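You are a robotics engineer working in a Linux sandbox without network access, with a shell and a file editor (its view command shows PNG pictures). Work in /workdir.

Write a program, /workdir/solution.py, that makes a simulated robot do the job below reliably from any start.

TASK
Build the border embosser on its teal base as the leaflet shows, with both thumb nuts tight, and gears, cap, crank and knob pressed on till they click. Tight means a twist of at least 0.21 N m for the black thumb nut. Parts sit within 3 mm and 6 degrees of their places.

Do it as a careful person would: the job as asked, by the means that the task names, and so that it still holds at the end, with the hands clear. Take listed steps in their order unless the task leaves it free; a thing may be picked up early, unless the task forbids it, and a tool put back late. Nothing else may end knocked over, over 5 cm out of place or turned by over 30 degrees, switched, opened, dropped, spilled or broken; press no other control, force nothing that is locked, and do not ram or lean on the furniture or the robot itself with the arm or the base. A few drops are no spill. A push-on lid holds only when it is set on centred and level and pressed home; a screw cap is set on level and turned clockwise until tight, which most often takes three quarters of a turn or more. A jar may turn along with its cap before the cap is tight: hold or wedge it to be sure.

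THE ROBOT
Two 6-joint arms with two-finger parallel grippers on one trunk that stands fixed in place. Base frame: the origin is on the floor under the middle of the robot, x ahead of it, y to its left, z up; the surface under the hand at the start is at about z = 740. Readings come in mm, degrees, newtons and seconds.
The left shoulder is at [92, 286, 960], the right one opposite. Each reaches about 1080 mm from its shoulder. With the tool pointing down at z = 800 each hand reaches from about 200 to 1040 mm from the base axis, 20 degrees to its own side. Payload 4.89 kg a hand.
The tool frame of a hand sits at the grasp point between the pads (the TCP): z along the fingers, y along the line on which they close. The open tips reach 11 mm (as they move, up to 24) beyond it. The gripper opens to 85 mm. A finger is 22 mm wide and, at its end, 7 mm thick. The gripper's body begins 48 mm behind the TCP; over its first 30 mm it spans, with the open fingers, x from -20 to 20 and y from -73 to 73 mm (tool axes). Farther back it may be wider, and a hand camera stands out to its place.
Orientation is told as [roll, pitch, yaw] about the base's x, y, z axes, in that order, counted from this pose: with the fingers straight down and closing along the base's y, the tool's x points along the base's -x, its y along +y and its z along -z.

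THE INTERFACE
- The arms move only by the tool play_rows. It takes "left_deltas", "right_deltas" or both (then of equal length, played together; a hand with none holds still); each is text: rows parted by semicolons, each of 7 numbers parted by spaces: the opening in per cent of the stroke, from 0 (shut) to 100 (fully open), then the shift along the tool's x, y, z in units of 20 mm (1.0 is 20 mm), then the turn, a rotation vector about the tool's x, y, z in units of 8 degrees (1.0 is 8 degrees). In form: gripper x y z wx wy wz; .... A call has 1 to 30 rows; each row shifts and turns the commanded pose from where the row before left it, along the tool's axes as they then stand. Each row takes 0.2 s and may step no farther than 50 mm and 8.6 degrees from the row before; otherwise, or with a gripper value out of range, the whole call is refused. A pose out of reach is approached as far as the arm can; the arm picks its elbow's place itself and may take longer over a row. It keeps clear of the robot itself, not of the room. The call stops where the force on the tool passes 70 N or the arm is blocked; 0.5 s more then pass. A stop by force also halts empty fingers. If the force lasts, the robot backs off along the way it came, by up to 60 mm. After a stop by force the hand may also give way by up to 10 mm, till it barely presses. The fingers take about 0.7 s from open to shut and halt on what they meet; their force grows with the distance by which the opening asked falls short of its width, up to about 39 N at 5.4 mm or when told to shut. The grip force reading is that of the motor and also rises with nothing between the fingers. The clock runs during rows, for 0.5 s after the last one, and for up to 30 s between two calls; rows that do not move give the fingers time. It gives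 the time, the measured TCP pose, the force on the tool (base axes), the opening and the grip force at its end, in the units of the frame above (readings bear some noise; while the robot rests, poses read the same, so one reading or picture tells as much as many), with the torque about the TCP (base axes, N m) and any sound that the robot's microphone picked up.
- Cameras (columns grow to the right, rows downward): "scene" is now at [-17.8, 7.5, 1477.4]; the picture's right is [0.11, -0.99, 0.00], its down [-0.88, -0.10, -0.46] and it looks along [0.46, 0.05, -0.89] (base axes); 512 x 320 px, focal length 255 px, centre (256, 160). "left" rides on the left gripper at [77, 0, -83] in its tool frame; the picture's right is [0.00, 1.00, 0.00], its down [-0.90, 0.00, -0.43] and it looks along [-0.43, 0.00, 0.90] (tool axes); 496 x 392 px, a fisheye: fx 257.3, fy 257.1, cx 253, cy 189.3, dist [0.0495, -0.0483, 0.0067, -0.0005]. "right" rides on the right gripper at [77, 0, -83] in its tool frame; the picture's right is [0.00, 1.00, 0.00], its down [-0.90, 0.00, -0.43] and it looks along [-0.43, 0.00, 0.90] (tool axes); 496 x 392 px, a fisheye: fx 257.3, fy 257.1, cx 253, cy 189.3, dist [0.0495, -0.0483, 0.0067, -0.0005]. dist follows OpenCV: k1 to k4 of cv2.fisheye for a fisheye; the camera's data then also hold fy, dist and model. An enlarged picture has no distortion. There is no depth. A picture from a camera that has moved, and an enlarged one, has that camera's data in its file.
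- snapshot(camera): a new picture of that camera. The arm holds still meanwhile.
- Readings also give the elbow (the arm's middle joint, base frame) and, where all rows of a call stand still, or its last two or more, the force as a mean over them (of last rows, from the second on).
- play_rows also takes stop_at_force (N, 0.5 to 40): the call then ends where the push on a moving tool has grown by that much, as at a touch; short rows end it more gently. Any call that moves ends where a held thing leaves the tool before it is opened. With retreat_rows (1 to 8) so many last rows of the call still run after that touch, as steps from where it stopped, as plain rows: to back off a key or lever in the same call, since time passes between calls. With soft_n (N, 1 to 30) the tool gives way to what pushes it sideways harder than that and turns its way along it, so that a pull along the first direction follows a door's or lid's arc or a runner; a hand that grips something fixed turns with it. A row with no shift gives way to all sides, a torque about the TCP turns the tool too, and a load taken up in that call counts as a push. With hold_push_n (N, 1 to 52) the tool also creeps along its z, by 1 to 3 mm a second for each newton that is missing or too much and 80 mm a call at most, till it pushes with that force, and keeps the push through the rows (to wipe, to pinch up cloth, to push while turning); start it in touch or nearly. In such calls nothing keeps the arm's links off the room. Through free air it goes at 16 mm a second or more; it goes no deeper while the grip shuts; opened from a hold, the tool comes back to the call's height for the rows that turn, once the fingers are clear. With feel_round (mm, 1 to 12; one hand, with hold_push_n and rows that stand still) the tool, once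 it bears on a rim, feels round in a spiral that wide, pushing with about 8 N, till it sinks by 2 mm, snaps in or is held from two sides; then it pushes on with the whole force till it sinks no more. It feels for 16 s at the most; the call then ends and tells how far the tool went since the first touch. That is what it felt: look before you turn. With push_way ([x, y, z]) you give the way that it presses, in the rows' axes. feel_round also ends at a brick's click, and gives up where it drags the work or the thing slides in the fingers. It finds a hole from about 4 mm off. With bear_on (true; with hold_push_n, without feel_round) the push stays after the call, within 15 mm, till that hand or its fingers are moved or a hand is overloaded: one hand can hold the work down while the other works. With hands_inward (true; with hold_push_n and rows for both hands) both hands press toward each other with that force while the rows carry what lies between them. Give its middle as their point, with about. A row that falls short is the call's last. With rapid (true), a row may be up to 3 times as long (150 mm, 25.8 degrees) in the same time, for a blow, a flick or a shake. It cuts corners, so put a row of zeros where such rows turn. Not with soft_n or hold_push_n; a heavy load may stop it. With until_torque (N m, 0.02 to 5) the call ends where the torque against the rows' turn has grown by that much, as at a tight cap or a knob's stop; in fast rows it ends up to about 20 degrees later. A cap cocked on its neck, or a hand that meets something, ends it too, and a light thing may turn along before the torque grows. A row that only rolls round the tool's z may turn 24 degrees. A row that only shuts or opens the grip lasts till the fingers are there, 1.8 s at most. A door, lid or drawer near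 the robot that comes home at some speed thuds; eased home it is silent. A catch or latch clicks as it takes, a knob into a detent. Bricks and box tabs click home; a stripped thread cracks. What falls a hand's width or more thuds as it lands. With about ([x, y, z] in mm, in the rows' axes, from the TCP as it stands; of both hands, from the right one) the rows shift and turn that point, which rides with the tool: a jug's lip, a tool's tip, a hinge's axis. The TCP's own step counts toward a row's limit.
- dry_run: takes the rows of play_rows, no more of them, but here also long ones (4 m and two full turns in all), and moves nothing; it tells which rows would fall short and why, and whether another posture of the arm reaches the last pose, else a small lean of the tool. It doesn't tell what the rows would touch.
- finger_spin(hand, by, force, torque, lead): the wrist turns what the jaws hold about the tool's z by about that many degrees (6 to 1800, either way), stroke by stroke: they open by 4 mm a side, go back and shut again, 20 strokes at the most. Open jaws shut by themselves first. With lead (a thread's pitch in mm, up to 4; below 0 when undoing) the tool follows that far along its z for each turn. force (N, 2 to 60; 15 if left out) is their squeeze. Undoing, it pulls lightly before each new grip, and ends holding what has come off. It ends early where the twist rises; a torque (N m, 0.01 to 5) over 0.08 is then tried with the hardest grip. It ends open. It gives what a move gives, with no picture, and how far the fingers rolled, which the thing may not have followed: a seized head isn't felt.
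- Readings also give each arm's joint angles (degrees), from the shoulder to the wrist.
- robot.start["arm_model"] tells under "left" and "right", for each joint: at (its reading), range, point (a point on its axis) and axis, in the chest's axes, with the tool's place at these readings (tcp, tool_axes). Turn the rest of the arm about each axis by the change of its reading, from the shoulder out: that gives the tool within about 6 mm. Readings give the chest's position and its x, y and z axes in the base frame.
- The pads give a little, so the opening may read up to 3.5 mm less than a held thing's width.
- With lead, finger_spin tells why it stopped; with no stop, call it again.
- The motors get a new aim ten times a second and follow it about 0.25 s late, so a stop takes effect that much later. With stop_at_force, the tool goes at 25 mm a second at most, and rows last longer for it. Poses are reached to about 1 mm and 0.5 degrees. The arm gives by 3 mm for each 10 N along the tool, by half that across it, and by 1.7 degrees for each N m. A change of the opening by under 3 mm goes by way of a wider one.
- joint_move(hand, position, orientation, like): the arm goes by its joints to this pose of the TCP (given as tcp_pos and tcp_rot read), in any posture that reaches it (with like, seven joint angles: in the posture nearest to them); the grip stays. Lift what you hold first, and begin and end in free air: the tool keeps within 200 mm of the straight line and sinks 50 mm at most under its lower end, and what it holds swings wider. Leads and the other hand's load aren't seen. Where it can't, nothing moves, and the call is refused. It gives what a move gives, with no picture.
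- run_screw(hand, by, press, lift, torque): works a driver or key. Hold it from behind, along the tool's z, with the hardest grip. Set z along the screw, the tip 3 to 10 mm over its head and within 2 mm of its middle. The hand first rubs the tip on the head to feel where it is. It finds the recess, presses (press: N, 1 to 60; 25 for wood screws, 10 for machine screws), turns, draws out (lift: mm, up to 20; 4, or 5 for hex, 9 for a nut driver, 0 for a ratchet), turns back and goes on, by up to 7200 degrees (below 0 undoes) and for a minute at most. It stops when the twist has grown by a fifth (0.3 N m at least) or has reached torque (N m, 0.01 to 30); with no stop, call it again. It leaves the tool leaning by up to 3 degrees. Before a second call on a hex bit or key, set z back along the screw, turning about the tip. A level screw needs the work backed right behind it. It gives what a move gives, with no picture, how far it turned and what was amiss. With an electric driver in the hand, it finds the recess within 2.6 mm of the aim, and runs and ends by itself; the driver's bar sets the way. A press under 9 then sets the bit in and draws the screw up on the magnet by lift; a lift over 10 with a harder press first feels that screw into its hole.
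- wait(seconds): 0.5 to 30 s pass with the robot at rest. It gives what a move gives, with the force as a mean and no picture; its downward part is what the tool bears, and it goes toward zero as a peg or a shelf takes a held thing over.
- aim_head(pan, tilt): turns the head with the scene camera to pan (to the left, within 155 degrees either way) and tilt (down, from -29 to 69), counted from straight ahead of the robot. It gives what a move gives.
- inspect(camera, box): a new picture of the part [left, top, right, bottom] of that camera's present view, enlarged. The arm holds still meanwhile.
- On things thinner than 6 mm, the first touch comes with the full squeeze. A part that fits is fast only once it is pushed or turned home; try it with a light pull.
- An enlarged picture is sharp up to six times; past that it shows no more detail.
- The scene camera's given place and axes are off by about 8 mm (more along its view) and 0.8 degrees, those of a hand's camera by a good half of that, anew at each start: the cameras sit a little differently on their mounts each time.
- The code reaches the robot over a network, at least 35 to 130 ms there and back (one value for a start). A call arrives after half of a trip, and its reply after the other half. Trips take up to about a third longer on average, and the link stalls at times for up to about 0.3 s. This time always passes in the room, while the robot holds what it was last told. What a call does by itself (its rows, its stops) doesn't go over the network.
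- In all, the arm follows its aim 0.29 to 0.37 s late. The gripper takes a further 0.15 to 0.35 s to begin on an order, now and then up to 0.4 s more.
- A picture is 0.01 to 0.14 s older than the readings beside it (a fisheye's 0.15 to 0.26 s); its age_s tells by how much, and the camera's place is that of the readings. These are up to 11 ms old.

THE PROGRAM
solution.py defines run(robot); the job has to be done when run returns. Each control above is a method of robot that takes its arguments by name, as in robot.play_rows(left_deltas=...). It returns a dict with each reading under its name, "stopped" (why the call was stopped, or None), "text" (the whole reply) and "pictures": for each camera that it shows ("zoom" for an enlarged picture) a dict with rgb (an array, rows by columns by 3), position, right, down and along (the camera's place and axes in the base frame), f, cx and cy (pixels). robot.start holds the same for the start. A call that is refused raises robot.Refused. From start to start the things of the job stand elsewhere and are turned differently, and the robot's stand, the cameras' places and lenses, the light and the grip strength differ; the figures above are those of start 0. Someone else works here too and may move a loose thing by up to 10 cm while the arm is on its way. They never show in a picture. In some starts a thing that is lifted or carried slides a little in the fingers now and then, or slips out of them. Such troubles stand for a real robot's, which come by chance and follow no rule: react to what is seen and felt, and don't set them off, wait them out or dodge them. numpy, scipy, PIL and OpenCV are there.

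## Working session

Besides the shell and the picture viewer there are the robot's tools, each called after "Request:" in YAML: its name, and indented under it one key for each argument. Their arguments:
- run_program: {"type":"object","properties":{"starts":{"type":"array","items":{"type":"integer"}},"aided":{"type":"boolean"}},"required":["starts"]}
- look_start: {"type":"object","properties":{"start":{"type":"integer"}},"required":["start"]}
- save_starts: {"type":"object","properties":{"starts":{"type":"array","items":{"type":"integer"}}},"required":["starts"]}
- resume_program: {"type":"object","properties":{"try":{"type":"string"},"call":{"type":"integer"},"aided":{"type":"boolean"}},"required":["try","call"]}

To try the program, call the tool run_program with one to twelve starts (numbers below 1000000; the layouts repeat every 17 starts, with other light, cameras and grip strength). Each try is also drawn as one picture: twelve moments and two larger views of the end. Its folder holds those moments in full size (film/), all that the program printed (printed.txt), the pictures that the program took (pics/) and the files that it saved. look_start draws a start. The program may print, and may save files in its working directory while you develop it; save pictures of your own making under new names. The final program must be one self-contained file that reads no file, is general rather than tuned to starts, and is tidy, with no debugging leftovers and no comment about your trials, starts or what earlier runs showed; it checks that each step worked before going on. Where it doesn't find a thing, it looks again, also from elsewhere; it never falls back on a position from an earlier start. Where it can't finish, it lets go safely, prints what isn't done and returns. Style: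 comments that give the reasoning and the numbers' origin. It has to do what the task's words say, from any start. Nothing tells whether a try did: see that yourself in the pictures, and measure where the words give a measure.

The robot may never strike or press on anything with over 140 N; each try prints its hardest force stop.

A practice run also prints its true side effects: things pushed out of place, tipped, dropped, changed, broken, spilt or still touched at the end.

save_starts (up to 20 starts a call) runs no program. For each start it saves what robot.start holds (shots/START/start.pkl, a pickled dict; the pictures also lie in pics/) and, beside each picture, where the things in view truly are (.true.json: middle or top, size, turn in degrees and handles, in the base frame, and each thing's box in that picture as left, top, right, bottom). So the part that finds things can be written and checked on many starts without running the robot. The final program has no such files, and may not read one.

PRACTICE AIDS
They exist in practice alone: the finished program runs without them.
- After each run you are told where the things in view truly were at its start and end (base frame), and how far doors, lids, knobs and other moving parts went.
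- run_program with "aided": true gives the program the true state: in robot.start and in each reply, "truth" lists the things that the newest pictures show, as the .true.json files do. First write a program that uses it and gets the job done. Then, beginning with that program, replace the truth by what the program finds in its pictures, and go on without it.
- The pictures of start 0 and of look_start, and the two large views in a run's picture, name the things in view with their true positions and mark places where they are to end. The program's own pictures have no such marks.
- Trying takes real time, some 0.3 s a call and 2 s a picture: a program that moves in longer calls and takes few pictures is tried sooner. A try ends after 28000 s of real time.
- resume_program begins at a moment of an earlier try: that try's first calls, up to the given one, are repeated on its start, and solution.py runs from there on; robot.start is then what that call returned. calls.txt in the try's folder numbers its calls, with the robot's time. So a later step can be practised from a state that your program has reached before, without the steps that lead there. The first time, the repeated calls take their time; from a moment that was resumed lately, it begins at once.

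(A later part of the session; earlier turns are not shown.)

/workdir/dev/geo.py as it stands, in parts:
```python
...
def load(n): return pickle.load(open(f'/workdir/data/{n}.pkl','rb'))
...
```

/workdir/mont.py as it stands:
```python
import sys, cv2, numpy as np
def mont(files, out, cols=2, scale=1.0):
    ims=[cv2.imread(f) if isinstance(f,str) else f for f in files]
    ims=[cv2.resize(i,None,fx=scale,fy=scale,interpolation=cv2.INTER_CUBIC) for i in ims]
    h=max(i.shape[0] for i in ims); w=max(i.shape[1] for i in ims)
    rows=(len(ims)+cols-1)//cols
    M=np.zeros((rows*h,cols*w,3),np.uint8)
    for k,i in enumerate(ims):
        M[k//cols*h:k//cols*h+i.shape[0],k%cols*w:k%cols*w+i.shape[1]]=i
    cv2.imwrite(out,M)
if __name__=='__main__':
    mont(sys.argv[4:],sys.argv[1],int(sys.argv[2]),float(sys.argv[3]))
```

```bash
cd /workdir && cat src/40_arm.py src/50_moves.py dev/hook.py dev/collect.py
```

```text
# ---------------------------------------------------------------------------------------------
# The arms
# ---------------------------------------------------------------------------------------------

DOWN = np.diag([-1.0, 1.0, -1.0])  # the tool's axes at roll, pitch and yaw 0
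STROKE = 85.0
CAMERA = Pose(turn(-25.56 * Y) @ turn(90 * Z), (77, 0, -83))  # as given, in the tool's frame


def tool_axes(yaw, pitch=0.0, roll=0.0):
    return Rotation.from_euler("xyz", [roll, pitch, yaw], degrees=True).as_matrix() @ DOWN


def tip_depth(width):
    """How far the tips reach beyond the TCP: they swing on 57 mm links, 11 mm when open."""
    return 24.2 - 57.15 + np.sqrt(57.15 ** 2 - (width / 2 - 6) ** 2)


def finger_bodies(tool, width):
    """The fingers, as far as they can block the hand camera's view."""
    tip, solids = tip_depth(width), []
    for side in (1, -1):
        for x, inner, outer, z0, z1 in ((11.5, -0.2, 7.5, -38, 0.3), (9, 0, 14, -38, -6),
                                        (20, -1, 34, -75, -37)):
            y0, y1 = sorted(side * (width / 2 + y) for y in (inner, outer))
            solids.append(box(-x, x, y0, y1, tip + z0, tip + z1, outline=False))
    return [Body(Shape(solids), tool)]


def hand_balls(width, fine):
    """Balls (x, y, z, radius) in the tool's frame that cover the gripper at this opening."""
    tip, half = tip_depth(width), width / 2
    balls = [(0, 0, z, 39) for z in (-125, -150, -175)]
    balls += [(-42, 0, -94, 22), (-42, 0, -110, 22), (81, 0, -99, 23), (52, 0, -113, 10)]
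    balls += [(0, y, z, 24) for y, z in ((0, -70), (20, -85), (-20, -85))]
    elbow = np.array([66 + 0.11 * width, -68 - 0.0025 * width ** 2])
    for side in (1, -1):
        knuckle = np.array([half + 16, tip - 52])
        for share in (0, 0.33, 0.66, 1):
            y, z = knuckle + share * (elbow - (10, 0) - knuckle)
            balls += [(x, side * y, z, 13) for x in (-8, 8)]
        balls += [(x, side * (half + 6), tip - 46, 8) for x in (-9, 9)]
        if not fine:
            balls += [(x, side * (half + 6), tip - z, 9) for x in (-4, 4) for z in (6, 18, 30)]
            continue
        for y in (1.5, 5.5):
            rim = [(x, 1.5) for x in (-7, -3.5, 0, 3.5, 7)] + [(x, 2.6) for x in (-8.9, 8.9)]
            rim += [(x, z) for x in (-9.5, 9.5) for z in (5, 9, 13, 18, 23, 29, 35)]
            balls += [(x, side * (half + y), tip - z, 1.5) for x, z in rim]
        balls += [(x, side * (half + 3.5), tip - z, 3.5) for x in (-4, 4) for z in (6, 12, 19, 26, 33)]
        balls += [(x, side * (half + 10), tip - z, 3.7) for x in (-4.5, 0, 4.5)
                  for z in (10, 15, 21, 27, 34)]
    return np.array(balls, float)


def clearance(points, radii, bodies, enough=30.0):
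    """For each row of balls, the least gap to any of the bodies, counted up to enough."""
    rows, flat = len(points), points.reshape(-1, 3)
    radii = np.broadcast_to(radii, points.shape[:2]).ravel()
    gaps = np.full(len(flat), enough)
    low, high = flat.min(0), flat.max(0)
    for body in bodies:
        corners = body.pose(body.shape.hull)
        lo, hi = corners.min(0) - enough, corners.max(0) + enough
        if (lo > high + radii.max()).any() or (hi < low - radii.max()).any():
            continue
        near = np.flatnonzero((np.maximum(lo - flat, flat - hi).max(1) < radii))
        if len(near):
            gap = body.shape.distance(body.pose.local(flat[near])) - radii[near]
            gaps[near] = np.minimum(gaps[near], gap)
    return gaps.reshape(rows, -1).min(1)


def stacked(poses):
    return np.array([p.R for p in poses]), np.array([p.t for p in poses])


def placed(poses, points):
    R, t = stacked(poses)
    return np.einsum("nij,mj->nmi", R, points) + t[:, None]


def blend(a, b, step, angle, long_way=False):
    """Poses from a (left out) to b. Roll, pitch and yaw change evenly, so that the tool never
    tilts farther than at either end."""
    start, end = (Rotation.from_matrix(p.R @ DOWN).as_euler("xyz", degrees=True) for p in (a, b))
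    change = wrap(end - start)
    if long_way:
        change[2] -= 360 * np.sign(change[2])
    n = max(1, int(np.ceil(max(np.linalg.norm(b.t - a.t) / step, abs(change).sum() / angle))))
    shares = np.arange(1, n + 1)[:, None] / n
    turns = Rotation.from_euler("xyz", start + shares * change, degrees=True).as_matrix() @ DOWN
    return [Pose(R, t) for R, t in zip(turns, a.t + shares * (b.t - a.t))]


class Arm:
    # Links, from the robot's arm model: upper arm, forearm, the wrist's offset to the side,
    # its second link, and from there to the TCP.
    UPPER, FORE, SIDE, WRIST, TOOL = 425.0, 392.2, 134.0, 100.0, 242.0

    def __init__(self, robot, side):
        self.robot, self.side, self.sign = robot, side, 1 if side == "left" else -1
        self.reply = robot.start
        self.root = (np.array(robot.start["chest position"])
                     + robot.start["arm_model"][side]["point"][0])
        self.other = None
        self.opening = STROKE
        self.kit = Pose()  # the kit's frame in this arm's readings
        self.lean = np.eye(3)  # the readings' error in orientation
        self.mount = np.zeros(6)  # the error of the camera's mount: shift and turn
        self.bias = np.zeros(3)  # the TCP as it reads, less where the camera's data put it
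        self.gain = np.ones(3)  # takes out the camera's colour cast

    def reading(self, name):
        return np.array(self.reply[f"{self.side}_{name}"], float)

    @property
    def raw_pose(self):
        roll, pitch, yaw = self.reading("tcp_rot")
        return Pose(tool_axes(yaw, pitch, roll), self.reading("tcp_pos"))

    @property
    def pose(self):
        raw = self.raw_pose
        return self.kit.inverse() @ Pose(self.lean @ raw.R, raw.t)

    @property
    def width(self):
        return float(self.reading("width"))

    @property
    def force(self):
        return self.reading("contact_force") @ self.kit.R

    def posture(self, poses):
        """For each tool pose: whether the arm takes it well within its joints' ranges, the
        wrist's roll, and balls that cover the links."""
        R, t = stacked(poses)
        root, z = self.kit.local(self.root), R[:, :, 2]
        wrist = t - self.TOOL * z - root
        far = np.maximum(np.hypot(wrist[:, 0], wrist[:, 1]), self.SIDE + 1)
        swing = np.arctan2(wrist[:, 1], wrist[:, 0]) + self.sign * np.arcsin(self.SIDE / far)
        out = np.stack([np.cos(swing), np.sin(swing), 0 * swing], 1)
        across = np.cross(Z, out)
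        link = np.cross(z, across)
        bend = np.linalg.norm(link, axis=1)
        link = unit(link)
        end = wrist - self.WRIST * link
        r, h = (end * out).sum(1), end[:, 2]
        cosine = (r * r + h * h - self.UPPER ** 2 - self.FORE ** 2) / (2 * self.UPPER * self.FORE)
        fold = np.arccos(np.clip(cosine, -1, 1))
        lift = np.arctan2(r, h) - np.arctan2(self.FORE * np.sin(fold),
                                             self.UPPER + self.FORE * cosine)
        pitch = np.degrees(lift + fold + np.arctan2(link[:, 2], (link * out).sum(1)))
        roll = np.degrees(np.arctan2((R[:, :, 0] * np.cross(z, link)).sum(1),
                                     -(R[:, :, 0] * link).sum(1)))
        # The ranges of the arm model, less a margin; near bend 0 the wrist would whirl round.
        fine = ((np.degrees(fold) > 15) & (np.degrees(fold) < 157) & (np.degrees(lift) > -85)
                & (pitch > -55) & (pitch < 260) & (abs(roll) < 168) & (bend > 0.4) & (r > 60))
        elbow = self.UPPER * (np.sin(lift)[:, None] * out + np.cos(lift)[:, None] * Z)
        inward = -self.sign * across
        first = end - (self.SIDE - 7) * inward
        balls = [(0 * out, 70), (70 * inward, 65), (elbow + 20 * inward, 60)]
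        balls += [(s * elbow + 138 * inward, 60 + 6 * abs(2 * s - 1)) for s in np.linspace(0, 1, 7)]
        balls += [(elbow + 7 * inward + s * (first - elbow - 7 * inward), 48)
                  for s in np.linspace(0, 1, 8)]
        balls += [(first + 60 * inward, 46), (end, 46), (end - 20 * link, 44),
                  (wrist - 50 * link, 44), (wrist, 46), (wrist - 20 * z, 44), (wrist + 40 * z, 41)]
        return (fine, roll, np.stack([b[0] for b in balls], 1) + root,
                np.array([b[1] for b in balls], float))

    def balls(self, poses, width, fine=False):
        """Whether each pose is in reach, the wrist's roll, and balls for the links and hand."""
        ok, roll, links, radii = self.posture(poses)
        hand = hand_balls(width, fine)
        return (ok, roll, np.concatenate([links, placed(poses, hand[:, :3])], 1),
                np.concatenate([radii, hand[:, 3]]))

    def reachable(self, poses):
        """Whether each pose is in reach and clear of the other arm and of the head's pillar."""
        ok, roll, points, radii = self.balls(poses, 60)
        _, _, others, other_radii = self.other.balls([self.other.pose], 60)
        pillar = self.kit.local([(-70, 0, z) for z in range(700, 1551, 60)])
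        others = np.concatenate([others[0], pillar])
        other_radii = np.concatenate([other_radii, np.full(len(pillar), 75)])
        squares = ((points ** 2).sum(2)[..., None] - 2 * points @ others.T + (others ** 2).sum(1))
        gaps = np.sqrt(np.maximum(squares, 0)) - radii[:, None] - other_radii
        # The hand must also keep off its own arm's shoulder and upper arm (the first ten balls).
        own = (np.linalg.norm(points[:, 20:, None] - points[:, None, :10], axis=3)
               - radii[20:, None] - radii[:10])
        return ok & (gaps.min((1, 2)) > 15) & (own.min((1, 2)) > 5), roll

    def call(self, control, **arguments):
        reply = getattr(self.robot, control)(**arguments)
        self.reply = self.other.reply = reply
        return reply

    def play(self, path, opening=None, rest=0, **options):
        """Plays the poses as rows, then rest rows that stand still. Gives why it stopped."""
        if opening is not None:
            self.opening = opening
        grip = 100 * np.clip(self.opening / STROKE, 0, 1)
        rows, at = [], self.pose
        for pose in path:
            step = at.inverse() @ pose
            rows.append([grip, *step.t / 20, *turn_vector(step.R) / 8])
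            at = pose
        rows += [[grip, 0, 0, 0, 0, 0, 0]] * rest
        for first in range(0, len(rows), 30):
            text = "; ".join(" ".join(f"{v:.5f}" for v in row) for row in rows[first:first + 30])
            stopped = self.call("play_rows", **{f"{self.side}_deltas": text}, **options)["stopped"]
            if stopped:
                return stopped
        return None

    def line(self, goal, opening=None, rest=0, step=45, **options):
        return self.play(blend(self.pose, goal, step, 8.4), opening, rest, **options)

    def set_fingers(self, opening):
        self.play([], opening, rest=1)
        self.play([], rest=1)

    def settle(self, goal, within=0.35):
        """A long move ends a millimetre or two off; short ones take that away."""
        for _ in range(4):
            off = self.pose.inverse() @ goal
            if np.linalg.norm(off.t) < within and np.linalg.norm(turn_vector(off.R)) < 0.25:
                return
            self.line(goal, rest=1)

    def camera_pose(self, picture, raw):
        """Where the hand camera truly was, in the kit's frame."""
        tool = self.lean @ raw.R
        axes = tool @ turn(self.mount[3:]) @ raw.R.T @ given_axes(picture)
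        tcp = picture["position"] - raw.R @ CAMERA.t + self.bias
        return self.kit.inverse() @ Pose(axes, tcp + tool @ (CAMERA.t + self.mount[:3]))

    def aimed(self, target, R, distance, off_axis=(0, 0)):
        """The tool's pose from which the camera sees target at these angles right and down."""
        way = CAMERA.R @ unit([*np.tan(np.radians(off_axis)), 1])
        return Pose(R, target - R @ (CAMERA.t + self.mount[:3] + distance * way))

    def look(self, target, size):
        """An enlarged picture, about size mm wide at the target."""
        lens = self.robot.start["pictures"][self.side]
        x, y, z = (self.pose @ CAMERA.shifted(self.mount[:3])).local(target)
        off = np.arctan2(np.hypot(x, y), z)
        middle = (lens["cx"], lens["cy"]) + lens["f"] * off * unit([x, y])
        limit = np.array(lens["rgb"].shape[1::-1])
        half = np.clip(lens["f"] * np.arctan(size / 2 / np.linalg.norm([x, y, z])), 30, 150)
        middle = np.clip(middle, 40, limit - 40)
        lo, hi = np.maximum(middle - half, 0), np.minimum(middle + half, limit)
        picture = self.robot.inspect(camera=self.side, box=[*map(float, lo), *map(float, hi)])
        picture, raw = picture["pictures"]["zoom"], self.raw_pose
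        view = View(picture, self.camera_pose(picture, raw), self.gain,
                    finger_bodies(self.pose, self.width))
        view.picture, view.raw, view.side, view.width = picture, raw, self.side, self.width
        return view


# ---------------------------------------------------------------------------------------------
# Getting about
# ---------------------------------------------------------------------------------------------

def gaps_along(arm, poses, width, bodies, load=None, fine=False, enough=30.0):
    """The least gap at each pose between the bodies and the arm with its load."""
    _, _, points, radii = arm.balls(poses, width, fine)
    if load:
        skin = load.pose(load.shape.skin)
        points = np.concatenate([points, placed(poses, skin)], 1)
        radii = np.concatenate([radii, np.zeros(len(skin))])
    return clearance(points, radii, bodies, enough)


def find_path(arm, start, goal, width, bodies, load=None):
    """A clear way: straight if it can be, else over the top, else by way of the open room above
    the arm's half of the board. Near its ends it may be as tight as they are."""
    ends = gaps_along(arm, [start, goal], width, bodies, load)

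    def raised(pose, z):
        return pose.shifted(max(z - pose.t[2], 0) * Z)

    def upright(pose, z):
        yaw = Rotation.from_matrix(pose.R @ DOWN).as_euler("xyz", degrees=True)[2]
        return Pose(tool_axes(yaw), raised(pose, z).t)

    routes = [[]] + [[raised(start, z), raised(goal, z)] for z in (160, 210, 270, 350)]
    for x, y, z in ((-70, 90, 270), (-60, 250, 300), (-150, 0, 300), (30, 330, 380)):
        hub = Pose(DOWN, (x, arm.sign * y, z))
        routes += [[hub], [raised(start, z), hub, raised(goal, z)],
                   [raised(start, z - 80), upright(start, z), hub, upright(goal, z),
                    raised(goal, z - 80)]]
    for route, long_way in itertools.product(routes, (False, True)):
        stops = [start, *route, goal]
        legs = [(a, b) for a, b in zip(stops, stops[1:])
                if np.linalg.norm(a.t - b.t) + np.linalg.norm(a.R - b.R) > 1e-3]
        if not legs:
            return []
        most = np.argmax([np.linalg.norm(a.R - b.R) for a, b in legs])
        path, dense = ([p for k, leg in enumerate(legs)
                        for p in blend(*leg, step, 8.4, long_way and k == most)] for step in (45, 15))
        ok, roll = arm.reachable([start] + dense)
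        ok[:np.argmax(ok)] = ok.any()
        if not ok.all() or abs(np.diff(roll)).max() > 60:
            continue
        places = stacked(dense)[1]
        needed = np.minimum.reduce([np.full(len(dense), 18.0)] + [
            gap - 1 + 0.05 * np.linalg.norm(places - end.t, axis=1)
            for gap, end in zip(ends, (start, goal))])
        if (gaps_along(arm, dense, width, bodies, load) >= needed).all():
            return path
    return None


def travel(arm, goal, bodies, load=None, opening=None, rest=3):
    """Goes there by a clear way. Three rows of rest let the arm stand still for a picture."""
    width = max(arm.width, opening or 0)
    path = find_path(arm, arm.pose, goal, width, bodies, load)
    if path is None:
        raise Trouble(f"the {arm.side} hand has no clear way")
    stopped = arm.play(path, opening, rest)
    if stopped or np.linalg.norm(arm.pose.t - goal.t) > 10:
        raise Trouble(f"the {arm.side} hand did not get there: {stopped}")


def park(arm, bodies):
    """High above its own side, where it is in the way of neither the other arm nor the head."""
    goal = arm.kit.inverse() @ Pose(DOWN, arm.root + (390, arm.sign * 20, 200))
    if np.linalg.norm(arm.pose.t - goal.t) > 20:
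        travel(arm, goal, bodies, rest=0)


def head_view(robot, picture, frame=None):
    pose = Pose(given_axes(picture), picture["position"])
    return View(picture, frame.inverse() @ pose if frame else pose)


def locate_kit(robot, arms):
    """Finds the kit roughly with the head camera; looks round if it is not in sight."""
    picture = robot.start["pictures"]["scene"]
    for pan, tilt in ((0, 55), (25, 50), (-25, 50), (0, 40), (None, None)):
        # The table's top is at about z = 740, and the arms reach from 200 to 1040 mm ahead.
        kit, match = find_base(head_view(robot, picture), np.array([600, 0, 740 + BASE_TOP]),
                               560, 5, range(-180, 180, 4))
        if match > 0.45:
            for arm in arms:
                arm.kit = kit
            return
        if pan is None:
            raise Trouble("the teal base is not in sight")
        arms[0].call("aim_head", pan=pan, tilt=tilt)
        picture = robot.snapshot(camera="scene")["pictures"]["scene"]


# Before the parts are found, keep above the tallest one, a roller that stands on the board.
UNKNOWN_PARTS = Body(Shape([box(*TABLE, 0, 124)], step=100))


def match_marks(view):
    """Moves the view's camera till the base's marks fit. Gives their edges, if most are found."""
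    points, tangents = BASE_MARKS
    hidden = view.blockers[0].hides(view.eye, points)
    for reach in (10, 7, 5, 3, 2):
        found, normals, contrast = view.find_edges(points, tangents, reach)
        contrast[hidden] = 0
        step = pose_step([(view, reach, points, found, normals, contrast)], BASE_TOP * Z,
                         springs([20] * 3, [5] * 3))
        view.pose = step.inverse() @ view.pose
    miss = abs(((view.project(points) - found) * normals).sum(1))
    use = (miss < 1) & (contrast > 4)
    return (points[use], found[use], normals[use]) if use.mean() > 0.6 else None


def solve_calibration(arm, shots):
    """Sets the arm's kit frame and errors to what fits all shots. Gives the typical miss (px)."""
    arm.bias = np.mean([v.raw.t + v.raw.R @ CAMERA.t - v.picture["position"] for v, _ in shots], 0)
    # The unknowns and their spreads: the kit's place and yaw, the readings' lean, the mount.
    prior = np.r_[arm.kit.t, arm.kit.yaw, np.zeros(9)]
    spread = np.array([20, 20, 10, 3, 0.15, 0.15, 0.15, 5, 5, 6, 0.5, 0.5, 0.5])

    def errors(x):
        arm.kit, arm.lean, arm.mount = Pose(turn(x[3] * Z), x[:3]), turn(x[4:7]), x[7:]
        rows = [(x - prior) / spread]
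        for view, (points, found, normals) in shots:
            view.pose = arm.camera_pose(view.picture, view.raw)
            # The points of one view share its pose's noise, so each counts for little.
            rows.append(0.5 * ((view.project(points) - found) * normals).sum(1))
        return np.concatenate(rows)

    fit = least_squares(errors, prior, loss="soft_l1", f_scale=0.5, x_scale=spread)
    return np.median(abs(errors(fit.x)[len(prior):])) / 0.5


def colour_gain(views):
    """The factors that give the board round the base the colour WOOD."""
    wood = []
    for view in views:
        spots = view.on_level(view.grid(4), BOARD_TOP)
        wood.append(view.rgb[::4, ::4][within(spots, BOARD, 8) & ~within(spots, (-170, 75, -115, 115))])
    return WOOD / np.median(np.concatenate(wood), 0)


def calibrate(arm):
    """Finds the kit's frame and the errors of the arm's camera from views of the base's top.
    The views differ in turn, tilt, distance and place in the picture, for each of these tells
    one pair of errors apart. Where one is out of reach, the tool leans farther forward."""
    bodies = FIXTURES + [UNKNOWN_PARTS]
    middle, inward, shots = np.array([-6, 0, BASE_TOP]), -arm.sign, []
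    for yaw, pitch, distance, off_axis in (
            (0, 15, 380, (0, -10)), (0, 0, 400, (30 * inward, -10)), (0, -25, 285, (0, -8)),
            (0, 0, 400, (-30 * inward, -10)), (85 * inward, 0, 245, (0, -10)),
            (150 * inward, 10, 300, (0, -8)), (-80 * inward, 0, 300, (0, -15))):
        for forward, share in ((0, 1), (10, 0.9), (20, 0.9), (30, 0.9), (40, 0.9)):
            goal = arm.aimed(middle, turn(-forward * Y) @ tool_axes(yaw, pitch),
                             max(share * distance, 245), off_axis)
            if find_path(arm, arm.pose, goal, STROKE, bodies) is not None:
                break
        else:
            continue
        travel(arm, goal, bodies, opening=STROKE)
        view = arm.look(middle, 215 if shots else 330)
        if not shots:
            shift, match = find_base(view, middle, 200, 2, range(-6, 7, 2))
            if match < 0.4:
                continue
            view.pose = shift.inverse() @ view.pose
        edges = match_marks(view)
        if edges:
            shots.append((view, edges))
            miss = solve_calibration(arm, shots)
    # A good calibration fits to 0.2 px.
    if len(shots) < 4 or miss > 0.5:
        raise Trouble(f"the {arm.side} camera could not be calibrated on the base")
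    arm.gain = colour_gain([view for view, _ in shots])
    note("calibrated", arm.side, len(shots), miss, arm.kit.t, turn_vector(arm.lean), arm.mount)
    return [view for view, _ in shots]


def survey_views(arm, bodies):
    """Pictures of the arm's half of the table, each patch from above and from its neighbour."""
    views = []
    for x, y, beside in ((-135, 110, 330), (75, 110, 330), (75, 330, 110), (-135, 330, 110)):
        patch = np.array([x, arm.sign * y, 15])
        eye = np.array([min(x, 40), arm.sign * y, 430])
        for pitch in (10, 20, 0):
            R = tool_axes(0, pitch)
            goal = Pose(R, eye - R @ CAMERA.t)
            if find_path(arm, arm.pose, goal, STROKE, bodies) is not None:
                travel(arm, goal, bodies, opening=STROKE)
                views += [arm.look(patch, 265), arm.look(np.array([x, arm.sign * beside, 15]), 265)]
                break
    return views


import pickle, time
np.set_printoptions(suppress=True, precision=2, linewidth=220)
T0 = time.time()
def note(*a):
    print('%5.0f' % (time.time() - T0), *[np.round(x, 2) if isinstance(x, (float, np.floating)) else x for x in a], flush=True)
def pack(v):
    return dict(rgb=cv2.imencode('.png', v.rgb)[1], pic={k: x for k, x in v.picture.items() if k != 'rgb'}, R=v.pose.R, t=v.pose.t, gain=v.gain, side=v.side,
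                raw=(v.raw.R, v.raw.t), tool=(v.blockers[0].pose.R, v.blockers[0].pose.t), width=getattr(v, 'width', 85.0))
def unpack(d):
    pic = dict(d['pic'], rgb=cv2.imdecode(d['rgb'], 1))
    v = View(pic, Pose(d['R'], d['t']), d.get('gain', 1.0), finger_bodies(Pose(*d['tool']), d['width'])); v.picture = pic; v.side = d['side']; v.raw = Pose(*d['raw']); v.width = d['width']
    return v
def run(robot):
    arms = [Arm(robot, 'left'), Arm(robot, 'right')]
    arms[0].other, arms[1].other = arms[1], arms[0]
    out = dict(truth=robot.start.get('truth'), calib={}, survey=[], close=[])
    try:
        locate_kit(robot, arms); note(arms[0].kit.t, arms[0].kit.yaw)
        bodies = FIXTURES + [UNKNOWN_PARTS]
        for arm in arms:
            park(arm.other, bodies)
            out['calib'][arm.side] = [pack(v) for v in calibrate(arm)]
            out[arm.side] = (arm.kit.R, arm.kit.t, arm.lean, arm.mount, arm.bias)
            out['survey'] += [pack(v) for v in survey_views(arm, bodies)]
            n = 0
            for t in robot.start['truth']:
                c = arm.kit.local(t['centre'])
                if c[1] * arm.sign < 0 or (t['tilt'] < 5 and (n >= 2 or np.random.rand() < 0.6)): continue
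                n += t['tilt'] < 5
                vs = []
                for yaw, pitch in ((-60 * arm.sign, 0), (30 * arm.sign, 10), (0, 20), (-100 * arm.sign, 15)):
                    goal = arm.aimed(c, tool_axes(yaw, pitch), 265, (0, -3))
                    if len(vs) < 2 and find_path(arm, arm.pose, goal, 85, bodies) is not None:
                        travel(arm, goal, bodies); vs.append(pack(arm.look(c, 130)))
                out['close'].append((t, vs))
    finally:
        pickle.dump(out, open('data.pkl', 'wb'))
        print(' ' * 2500)
```

```bash
cd /workdir && cat dev/geo.py dev/t15.py dev/t16.py dev/recal.py; ls -la data runs; ls start0/pics
```

```text
"""dev: load runs, refit calibration, fit shape parameters"""
import sys,glob,os; sys.path[:0]=['/workdir','/workdir/dev']
from lib import *
from mont import mont
def draw(v,bodies,scale=2,col=(0,0,255),crop=None):
    im=cv2.resize(v.rgb[...,::-1],None,fx=scale,fy=scale,interpolation=cv2.INTER_CUBIC)
    for b in bodies:
        p,t=b.shape.edges(b.pose.local(v.eye)); q=(v.project(b.pose(p))+.5)*scale-.5
        for x,y in q:
            if 0<=x<im.shape[1]-1 and 0<=y<im.shape[0]-1: im[int(y+.5),int(x+.5)]=col
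    if crop is not None:
        c,h=crop; c=(v.project(c)*scale).astype(int); im=cv2.copyMakeBorder(im,h,h,h,h,cv2.BORDER_CONSTANT); c=np.clip(c,0,im.shape[0]-2*h-1); im=im[c[1]:c[1]+2*h,c[0]:c[0]+2*h]
    return im
from scipy.spatial import cKDTree
GOOD=[17,18,19,20,22,23,24,25,26,28,29,31,32,33]
def load(n): return pickle.load(open(f'/workdir/data/{n}.pkl','rb'))
def fitp(build,x0,views,reaches=(8,5,3,2,1.5),spread=3.0,occl=(),minc=5):
    """build(x)-> list of (body, views or None)"""
    x0=np.array(x0,float); x=x0.copy()
    for reach in reaches:
        M=[]
        for k,(b,vs) in enumerate(build(x)):
            for v in (views if vs is None else vs):
                if not v.inside(v.project(b.centre),-b.shape.reach/v.pixel_size(b.centre)): continue
                p,t=b.shape.edges(b.pose.local(v.eye)); p=b.pose(p); t=t@b.pose.R.T
                ok=v.inside(v.project(p),5)
                for o in list(occl)+v.blockers: ok&=~o.hides(v.eye,p)
                if ok.sum()<4: continue
                f,n,c=v.find_edges(p[ok],t[ok],reach); u=c>minc
                if u.sum()>2: M.append((k,v,f[u],n[u]))
        def res(x):
            B=build(x); out=[(x-x0)/spread]
            for k,v,f,n in M:
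                b=B[k][0]; p,t=b.shape.edges(b.pose.local(v.eye)); p=b.pose(p); t=t@b.pose.R.T
                q=v.project(p); nn=v.normals(p,t); w=reach*2
                feat=lambda n:w*np.stack([n[:,0]**2-n[:,1]**2,2*n[:,0]*n[:,1]],1)
                i=cKDTree(np.hstack([q,feat(nn)])).query(np.hstack([f,feat(n)]))[1]
                out.append(((f-q[i])*nn[i]).sum(1)*np.sign((nn[i]*n).sum(1)))
            return np.concatenate(out)
        for it in range(2):
            r=res(x); J=np.stack([(res(x+0.05*e)-r)/0.05 for e in np.eye(len(x))],1); J[abs(J)>30]=0
            s=max(.35,reach/4); w=1/(1+(r/s)**2)**2/s**2; w[:len(x)]=1
            x=x-np.linalg.solve(J.T*w@J,J.T@(w*r))
    return x,np.median(abs(r[len(x):]))
NAMES={'bronze bush':BUSH,'black thumb nut':NUT,'orange gear':ORANGE_GEAR,'yellow gear':YELLOW_GEAR,'black spindle cap':CAP,'spacer tube':SPACER,'brass pattern roller':BRASS_ROLLER,'black pressure roller':BLACK_ROLLER,'white strip guide':GUIDE,'silver crank':CRANK,'teal bridge plate':BRIDGE}
WANT=[k for k in KINDS for _ in range(k.count) if k is not BRIDGE]
def kit_of(D):
    b=[t for t in D['truth'] if 'bridge' in t['name']][0]['centre']; return Pose(None,(b[0]+130,b[1],740))
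from geo import *
cv2.setNumThreads(1)
for n in map(int,sys.argv[1:]):
    D=load(n); vs=[unpack(d) for d in D['survey']]; t0=time.process_time()
    known=[Part(BRIDGE,Pose(None,(-130,0,19)))]
    ch=find_parts(WANT,vs[::2],vs,known); kit=kit_of(D); out=[]
    for t in D['truth']:
        k=NAMES[t['name']]; c=kit.local(t['centre'])
        if k is BRIDGE: continue
        m=[p for p in ch if p.kind is k]; p=min(m,key=lambda p:np.linalg.norm(p.centre-c)) if m else None
        if p is None or np.linalg.norm(p.centre-c)>10: out.append(f"MISSED {k.name} {c} tilt {t['tilt']}"); continue
        e=np.linalg.norm(p.centre-c); dt=abs(p.pose.tilt-t['tilt'])
        if k is SPACER: dt=min(dt,abs(180-p.pose.tilt-t['tilt']))
        if e>2 or dt>6 or p.sharp<.5: out.append(f"{k.name} e{e:.1f} tilt {p.pose.tilt:.0f}/{t['tilt']} s{p.score:.0f} {p.sharp:.2f} {p.coloured:.2f}")
    print(n,len(ch),f'{time.process_time()-t0:.0f}s',[f"{p.kind.name} {p.pose.tilt:.0f} s{p.score:.0f} {p.sharp:.2f}" for p in ch if p.kind in (CRANK,KNOB)],'min',round(min(p.score for p in ch)),out,flush=True)
    pickle.dump([(KINDS.index(p.kind),p.pose.R,p.pose.t) for p in ch],open(f'data/{n}_parts.pkl','wb'))
from geo import *
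def parts(n): return [Part(KINDS[i],Pose(R,t)) for i,R,t in pickle.load(open(f'data/{n}_parts.pkl','rb'))]
ims=[]
for a in sys.argv[1:]:
    n,name=a.split(':')[:2]; D=load(n); vs=[unpack(d) for d in D['survey']]; P=parts(n)
    if name[0] in '-0123456789': cs=[np.array(eval(name),float)]
    else: cs=[p.centre for p in P if name in p.kind.name]
    for c in cs:
        near=sorted([v for v in vs if v.inside(v.project(c),10)],key=lambda v:angle_between(v.eye-c,Z))
        for v in (near[0],near[-1]):
            im=draw(v,P,2,crop=(c,130)); cv2.putText(im,a,(3,12),0,.4,(255,0,0)); ims.append(im)
mont(ims,'tmp/s.png',6,1)
from geo import *
os.makedirs('data',exist_ok=True)
for r in sys.argv[1:]:
    D=pickle.load(open(f'{r}/data.pkl','rb')); n=r.split('start')[1]
    if 'right' not in D: continue
    for side in ('left','right'):
        a=Arm.__new__(Arm); kR,kt,_,_,_=D[side]; a.kit=Pose(kR,kt)
        shots=[(v,match_marks(v)) for v in map(unpack,D['calib'][side])]
        m=solve_calibration(a,[s for s in shots if s[1]]); print(n,side[0],len([s for s in shots if s[1]]),round(m,2),a.kit.t,round(a.kit.yaw,2),turn_vector(a.lean),a.mount)
        gain=colour_gain([v for v,e in shots])
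        D[side]=(a.kit.R,a.kit.t,a.lean,a.mount,a.bias)
        for d in D['calib'][side]+D['survey']+[x for t,vs in D['close'] for x in vs]:
            if d['side']==side:
                d['gain']=gain; raw=Pose(*d['raw']); p=a.camera_pose(d['pic'],raw); d['R'],d['t']=p.R,p.t
                tool=a.kit.inverse()@Pose(a.lean@raw.R,raw.t); d['tool']=(tool.R,tool.t)
    pickle.dump(D,open(f'data/{n}.pkl','wb'))
data:
total 179468
drwxr-xr-x  2 agent agent     4096 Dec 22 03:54 .
drwxr-xr-x 10 agent agent     4096 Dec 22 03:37 ..
-rw-r--r--  1 agent agent 11644512 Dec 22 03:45 17.pkl
-rw-r--r--  1 agent agent     2876 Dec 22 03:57 17_parts.pkl
-rw-r--r--  1 agent agent 11159993 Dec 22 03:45 18.pkl
-rw-r--r--  1 agent agent     2876 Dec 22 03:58 18_parts.pkl
-rw-r--r--  1 agent agent 10414643 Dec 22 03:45 19.pkl
-rw-r--r--  1 agent agent     2876 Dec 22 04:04 19_parts.pkl
-rw-r--r--  1 agent agent 11282586 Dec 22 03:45 20.pkl
-rw-r--r--  1 agent agent     2876 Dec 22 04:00 20_parts.pkl
-rw-r--r--  1 agent agent  8199624 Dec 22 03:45 21.pkl
-rw-r--r--  1 agent agent 11341329 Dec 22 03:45 22.pkl
-rw-r--r--  1 agent agent     2876 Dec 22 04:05 22_parts.pkl
-rw-r--r--  1 agent agent 11794549 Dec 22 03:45 23.pkl
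-rw-r--r--  1 agent agent     2876 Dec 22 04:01 23_parts.pkl
-rw-r--r--  1 agent agent 11555565 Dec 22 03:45 24.pkl
-rw-r--r--  1 agent agent     2876 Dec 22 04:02 24_parts.pkl
-rw-r--r--  1 agent agent 11948086 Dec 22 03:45 25.pkl
-rw-r--r--  1 agent agent     2876 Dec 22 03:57 25_parts.pkl
-rw-r--r--  1 agent agent 11246498 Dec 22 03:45 26.pkl
-rw-r--r--  1 agent agent     2876 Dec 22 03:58 26_parts.pkl
-rw-r--r--  1 agent agent  7910952 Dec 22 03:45 27.pkl
-rw-r--r--  1 agent agent 11889956 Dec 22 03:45 28.pkl
-rw-r--r--  1 agent agent     2876 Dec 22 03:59 28_parts.pkl
-rw-r--r--  1 agent agent 11204545 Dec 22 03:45 29.pkl
-rw-r--r--  1 agent agent     2876 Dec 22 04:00 29_parts.pkl
-rw-r--r--  1 agent agent  9149475 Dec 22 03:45 30.pkl
-rw-r--r--  1 agent agent 11790555 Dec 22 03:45 31.pkl
-rw-r--r--  1 agent agent     2876 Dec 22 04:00 31_parts.pkl
-rw-r--r--  1 agent agent 10537744 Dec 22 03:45 32.pkl
-rw-r--r--  1 agent agent     2876 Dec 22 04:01 32_parts.pkl
-rw-r--r--  1 agent agent 10612502 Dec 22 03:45 33.pkl
-rw-r--r--  1 agent agent     2876 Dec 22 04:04 33_parts.pkl

runs:
total 112
drwxr-xr-x 28 agent agent 4096 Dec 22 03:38 .
drwxr-xr-x 10 agent agent 4096 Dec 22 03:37 ..
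drwxr-xr-x  3 agent agent 4096 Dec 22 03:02 002_start1
drwxr-xr-x  4 agent agent 4096 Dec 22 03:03 003_start0
drwxr-xr-x  4 agent agent 4096 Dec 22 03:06 004_start0
drwxr-xr-x  4 agent agent 4096 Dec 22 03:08 005_start0
drwxr-xr-x  4 agent agent 4096 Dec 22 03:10 006_start0
drwxr-xr-x  4 agent agent 4096 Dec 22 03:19 007_start16
drwxr-xr-x  4 agent agent 4096 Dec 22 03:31 008_start17
drwxr-xr-x  4 agent agent 4096 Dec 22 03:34 009_start18
drwxr-xr-x  4 agent agent 4096 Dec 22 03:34 009_start19
drwxr-xr-x  4 agent agent 4096 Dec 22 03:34 009_start20
drwxr-xr-x  4 agent agent 4096 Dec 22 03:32 009_start21
drwxr-xr-x  4 agent agent 4096 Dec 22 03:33 009_start22
drwxr-xr-x  4 agent agent 4096 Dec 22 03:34 009_start23
drwxr-xr-x  4 agent agent 4096 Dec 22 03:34 009_start24
drwxr-xr-x  4 agent agent 4096 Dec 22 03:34 009_start25
drwxr-xr-x  4 agent agent 4096 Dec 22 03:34 009_start26
drwxr-xr-x  4 agent agent 4096 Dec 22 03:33 009_start27
drwxr-xr-x  4 agent agent 4096 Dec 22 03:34 009_start28
drwxr-xr-x  4 agent agent 4096 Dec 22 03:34 009_start29
drwxr-xr-x  4 agent agent 4096 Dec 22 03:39 010_start21
drwxr-xr-x  4 agent agent 4096 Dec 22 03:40 010_start22
drwxr-xr-x  4 agent agent 4096 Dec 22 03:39 010_start27
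drwxr-xr-x  4 agent agent 4096 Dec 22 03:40 010_start30
drwxr-xr-x  4 agent agent 4096 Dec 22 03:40 010_start31
drwxr-xr-x  4 agent agent 4096 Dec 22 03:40 010_start32
drwxr-xr-x  4 agent agent 4096 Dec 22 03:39 010_start33
000_left.json
000_left.png
000_right.json
000_right.png
000_scene.json
000_scene.png
```

View /workdir/start0/pics/000_scene.png

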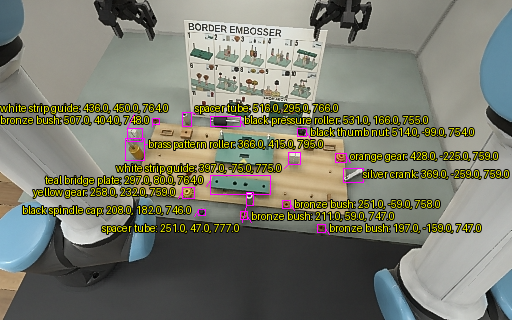

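```bash
cd /workdir && ls tmp | head -50; ls runs/010_start33; cat runs/010_start33/calls.txt | head -20; python -c "
import pickle
D=pickle.load(open('data/17.pkl','rb'))
for t in D['truth']: print({k:v for k,v in t.items()})
" | cut -c1-330
```

```text
a.png
a.txt
b.png
b.txt
c.png
s.png
calls.txt
data.pkl
film
film.png
pics
printed.txt
solution.py
1 2.5 s play_rows
2 5.5 s play_rows
3 5.5 s inspect
4 7.9 s play_rows
5 7.9 s inspect
6 10.2 s play_rows
7 10.2 s inspect
8 12.7 s play_rows
9 12.8 s inspect
10 16.3 s play_rows
11 16.3 s inspect
12 19.4 s play_rows
13 19.5 s inspect
14 26.2 s play_rows
15 27.3 s play_rows
16 27.3 s inspect
17 30.9 s play_rows
18 30.9 s inspect
19 31.0 s inspect
20 33.0 s play_rows
{'name': 'bronze bush', 'centre': [507.0, 404.0, 748.0], 'size': [21.0, 20.0, 15.0], 'yaw': 169.0, 'tilt': 10, 'foot_top_z': [738.0, 758.0]}
{'name': 'bronze bush', 'centre': [251.0, -59.0, 758.0], 'size': [21.0, 20.0, 15.0], 'yaw': -64.0, 'tilt': 0, 'foot_top_z': [751.0, 766.0]}
{'name': 'bronze bush', 'centre': [211.0, 59.0, 747.0], 'size': [21.0, 20.0, 15.0], 'yaw': -14.0, 'tilt': 0, 'foot_top_z': [740.0, 755.0]}
{'name': 'bronze bush', 'centre': [197.0, -159.0, 747.0], 'size': [21.0, 20.0, 15.0], 'yaw': -166.0, 'tilt': 0, 'foot_top_z': [740.0, 755.0]}
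{'name': 'brass pattern roller', 'centre': [366.0, 415.0, 795.0], 'size': [31.0, 31.0, 111.0], 'yaw': -118.0, 'tilt': 0, 'foot_top_z': [740.0, 851.0]}
{'name': 'black pressure roller', 'centre': [531.0, 166.0, 755.0], 'size': [31.0, 31.0, 102.0], 'yaw': 4.0, 'tilt': 90, 'foot_top_z': [734.0, 777.0]}
{'name': 'white strip guide', 'centre': [436.0, 450.0, 764.0], 'size': [30.0, 12.0, 49.0], 'yaw': -95.0, 'tilt': 0, 'foot_top_z': [740.0, 789.0]}
{'name': 'spacer tube', 'centre': [516.0, 295.0, 766.0], 'size': [18.0, 17.0, 52.0], 'yaw': -156.0, 'tilt': 0, 'foot_top_z': [740.0, 792.0]}
{'name': 'white strip guide', 'centre': [397.0, -75.0, 775.0], 'size': [30.0, 12.0, 49.0], 'yaw': 91.0, 'tilt': 0, 'foot_top_z': [751.0, 800.0]}
{'name': 'spacer tube', 'centre': [251.0, 47.0, 777.0], 'size': [18.0, 17.0, 52.0], 'yaw': -71.0, 'tilt': 0, 'foot_top_z': [751.0, 803.0]}
{'name': 'teal bridge plate', 'centre': [297.0, 80.0, 764.0], 'size': [172.0, 38.0, 10.0], 'yaw': -90.0, 'tilt': 0, 'foot_top_z': [759.0, 769.0]}
{'name': 'black thumb nut', 'centre': [206.0, 345.0, 749.0], 'size': [28.0, 28.0, 18.0], 'yaw': -80.0, 'tilt': 0, 'foot_top_z': [740.0, 758.0]}
{'name': 'black thumb nut', 'centre': [514.0, -98.0, 754.0], 'size': [28.0, 28.0, 18.0], 'yaw': 76.0, 'tilt': 90, 'foot_top_z': [735.0, 774.0]}
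{'name': 'orange gear', 'centre': [428.0, -225.0, 759.0], 'size': [35.0, 35.0, 16.0], 'yaw': -94.0, 'tilt': 0, 'foot_top_z': [751.0, 767.0]}
{'name': 'yellow gear', 'centre': [258.0, 232.0, 759.0], 'size': [35.0, 35.0, 16.0], 'yaw': 15.0, 'tilt': 0, 'foot_top_z': [751.0, 767.0]}
{'name': 'silver crank', 'centre': [369.0, -259.0, 759.0], 'size': [67.0, 18.0, 41.0], 'yaw': 125.0, 'tilt': 6, 'foot_top_z': [735.0, 783.0]}
```

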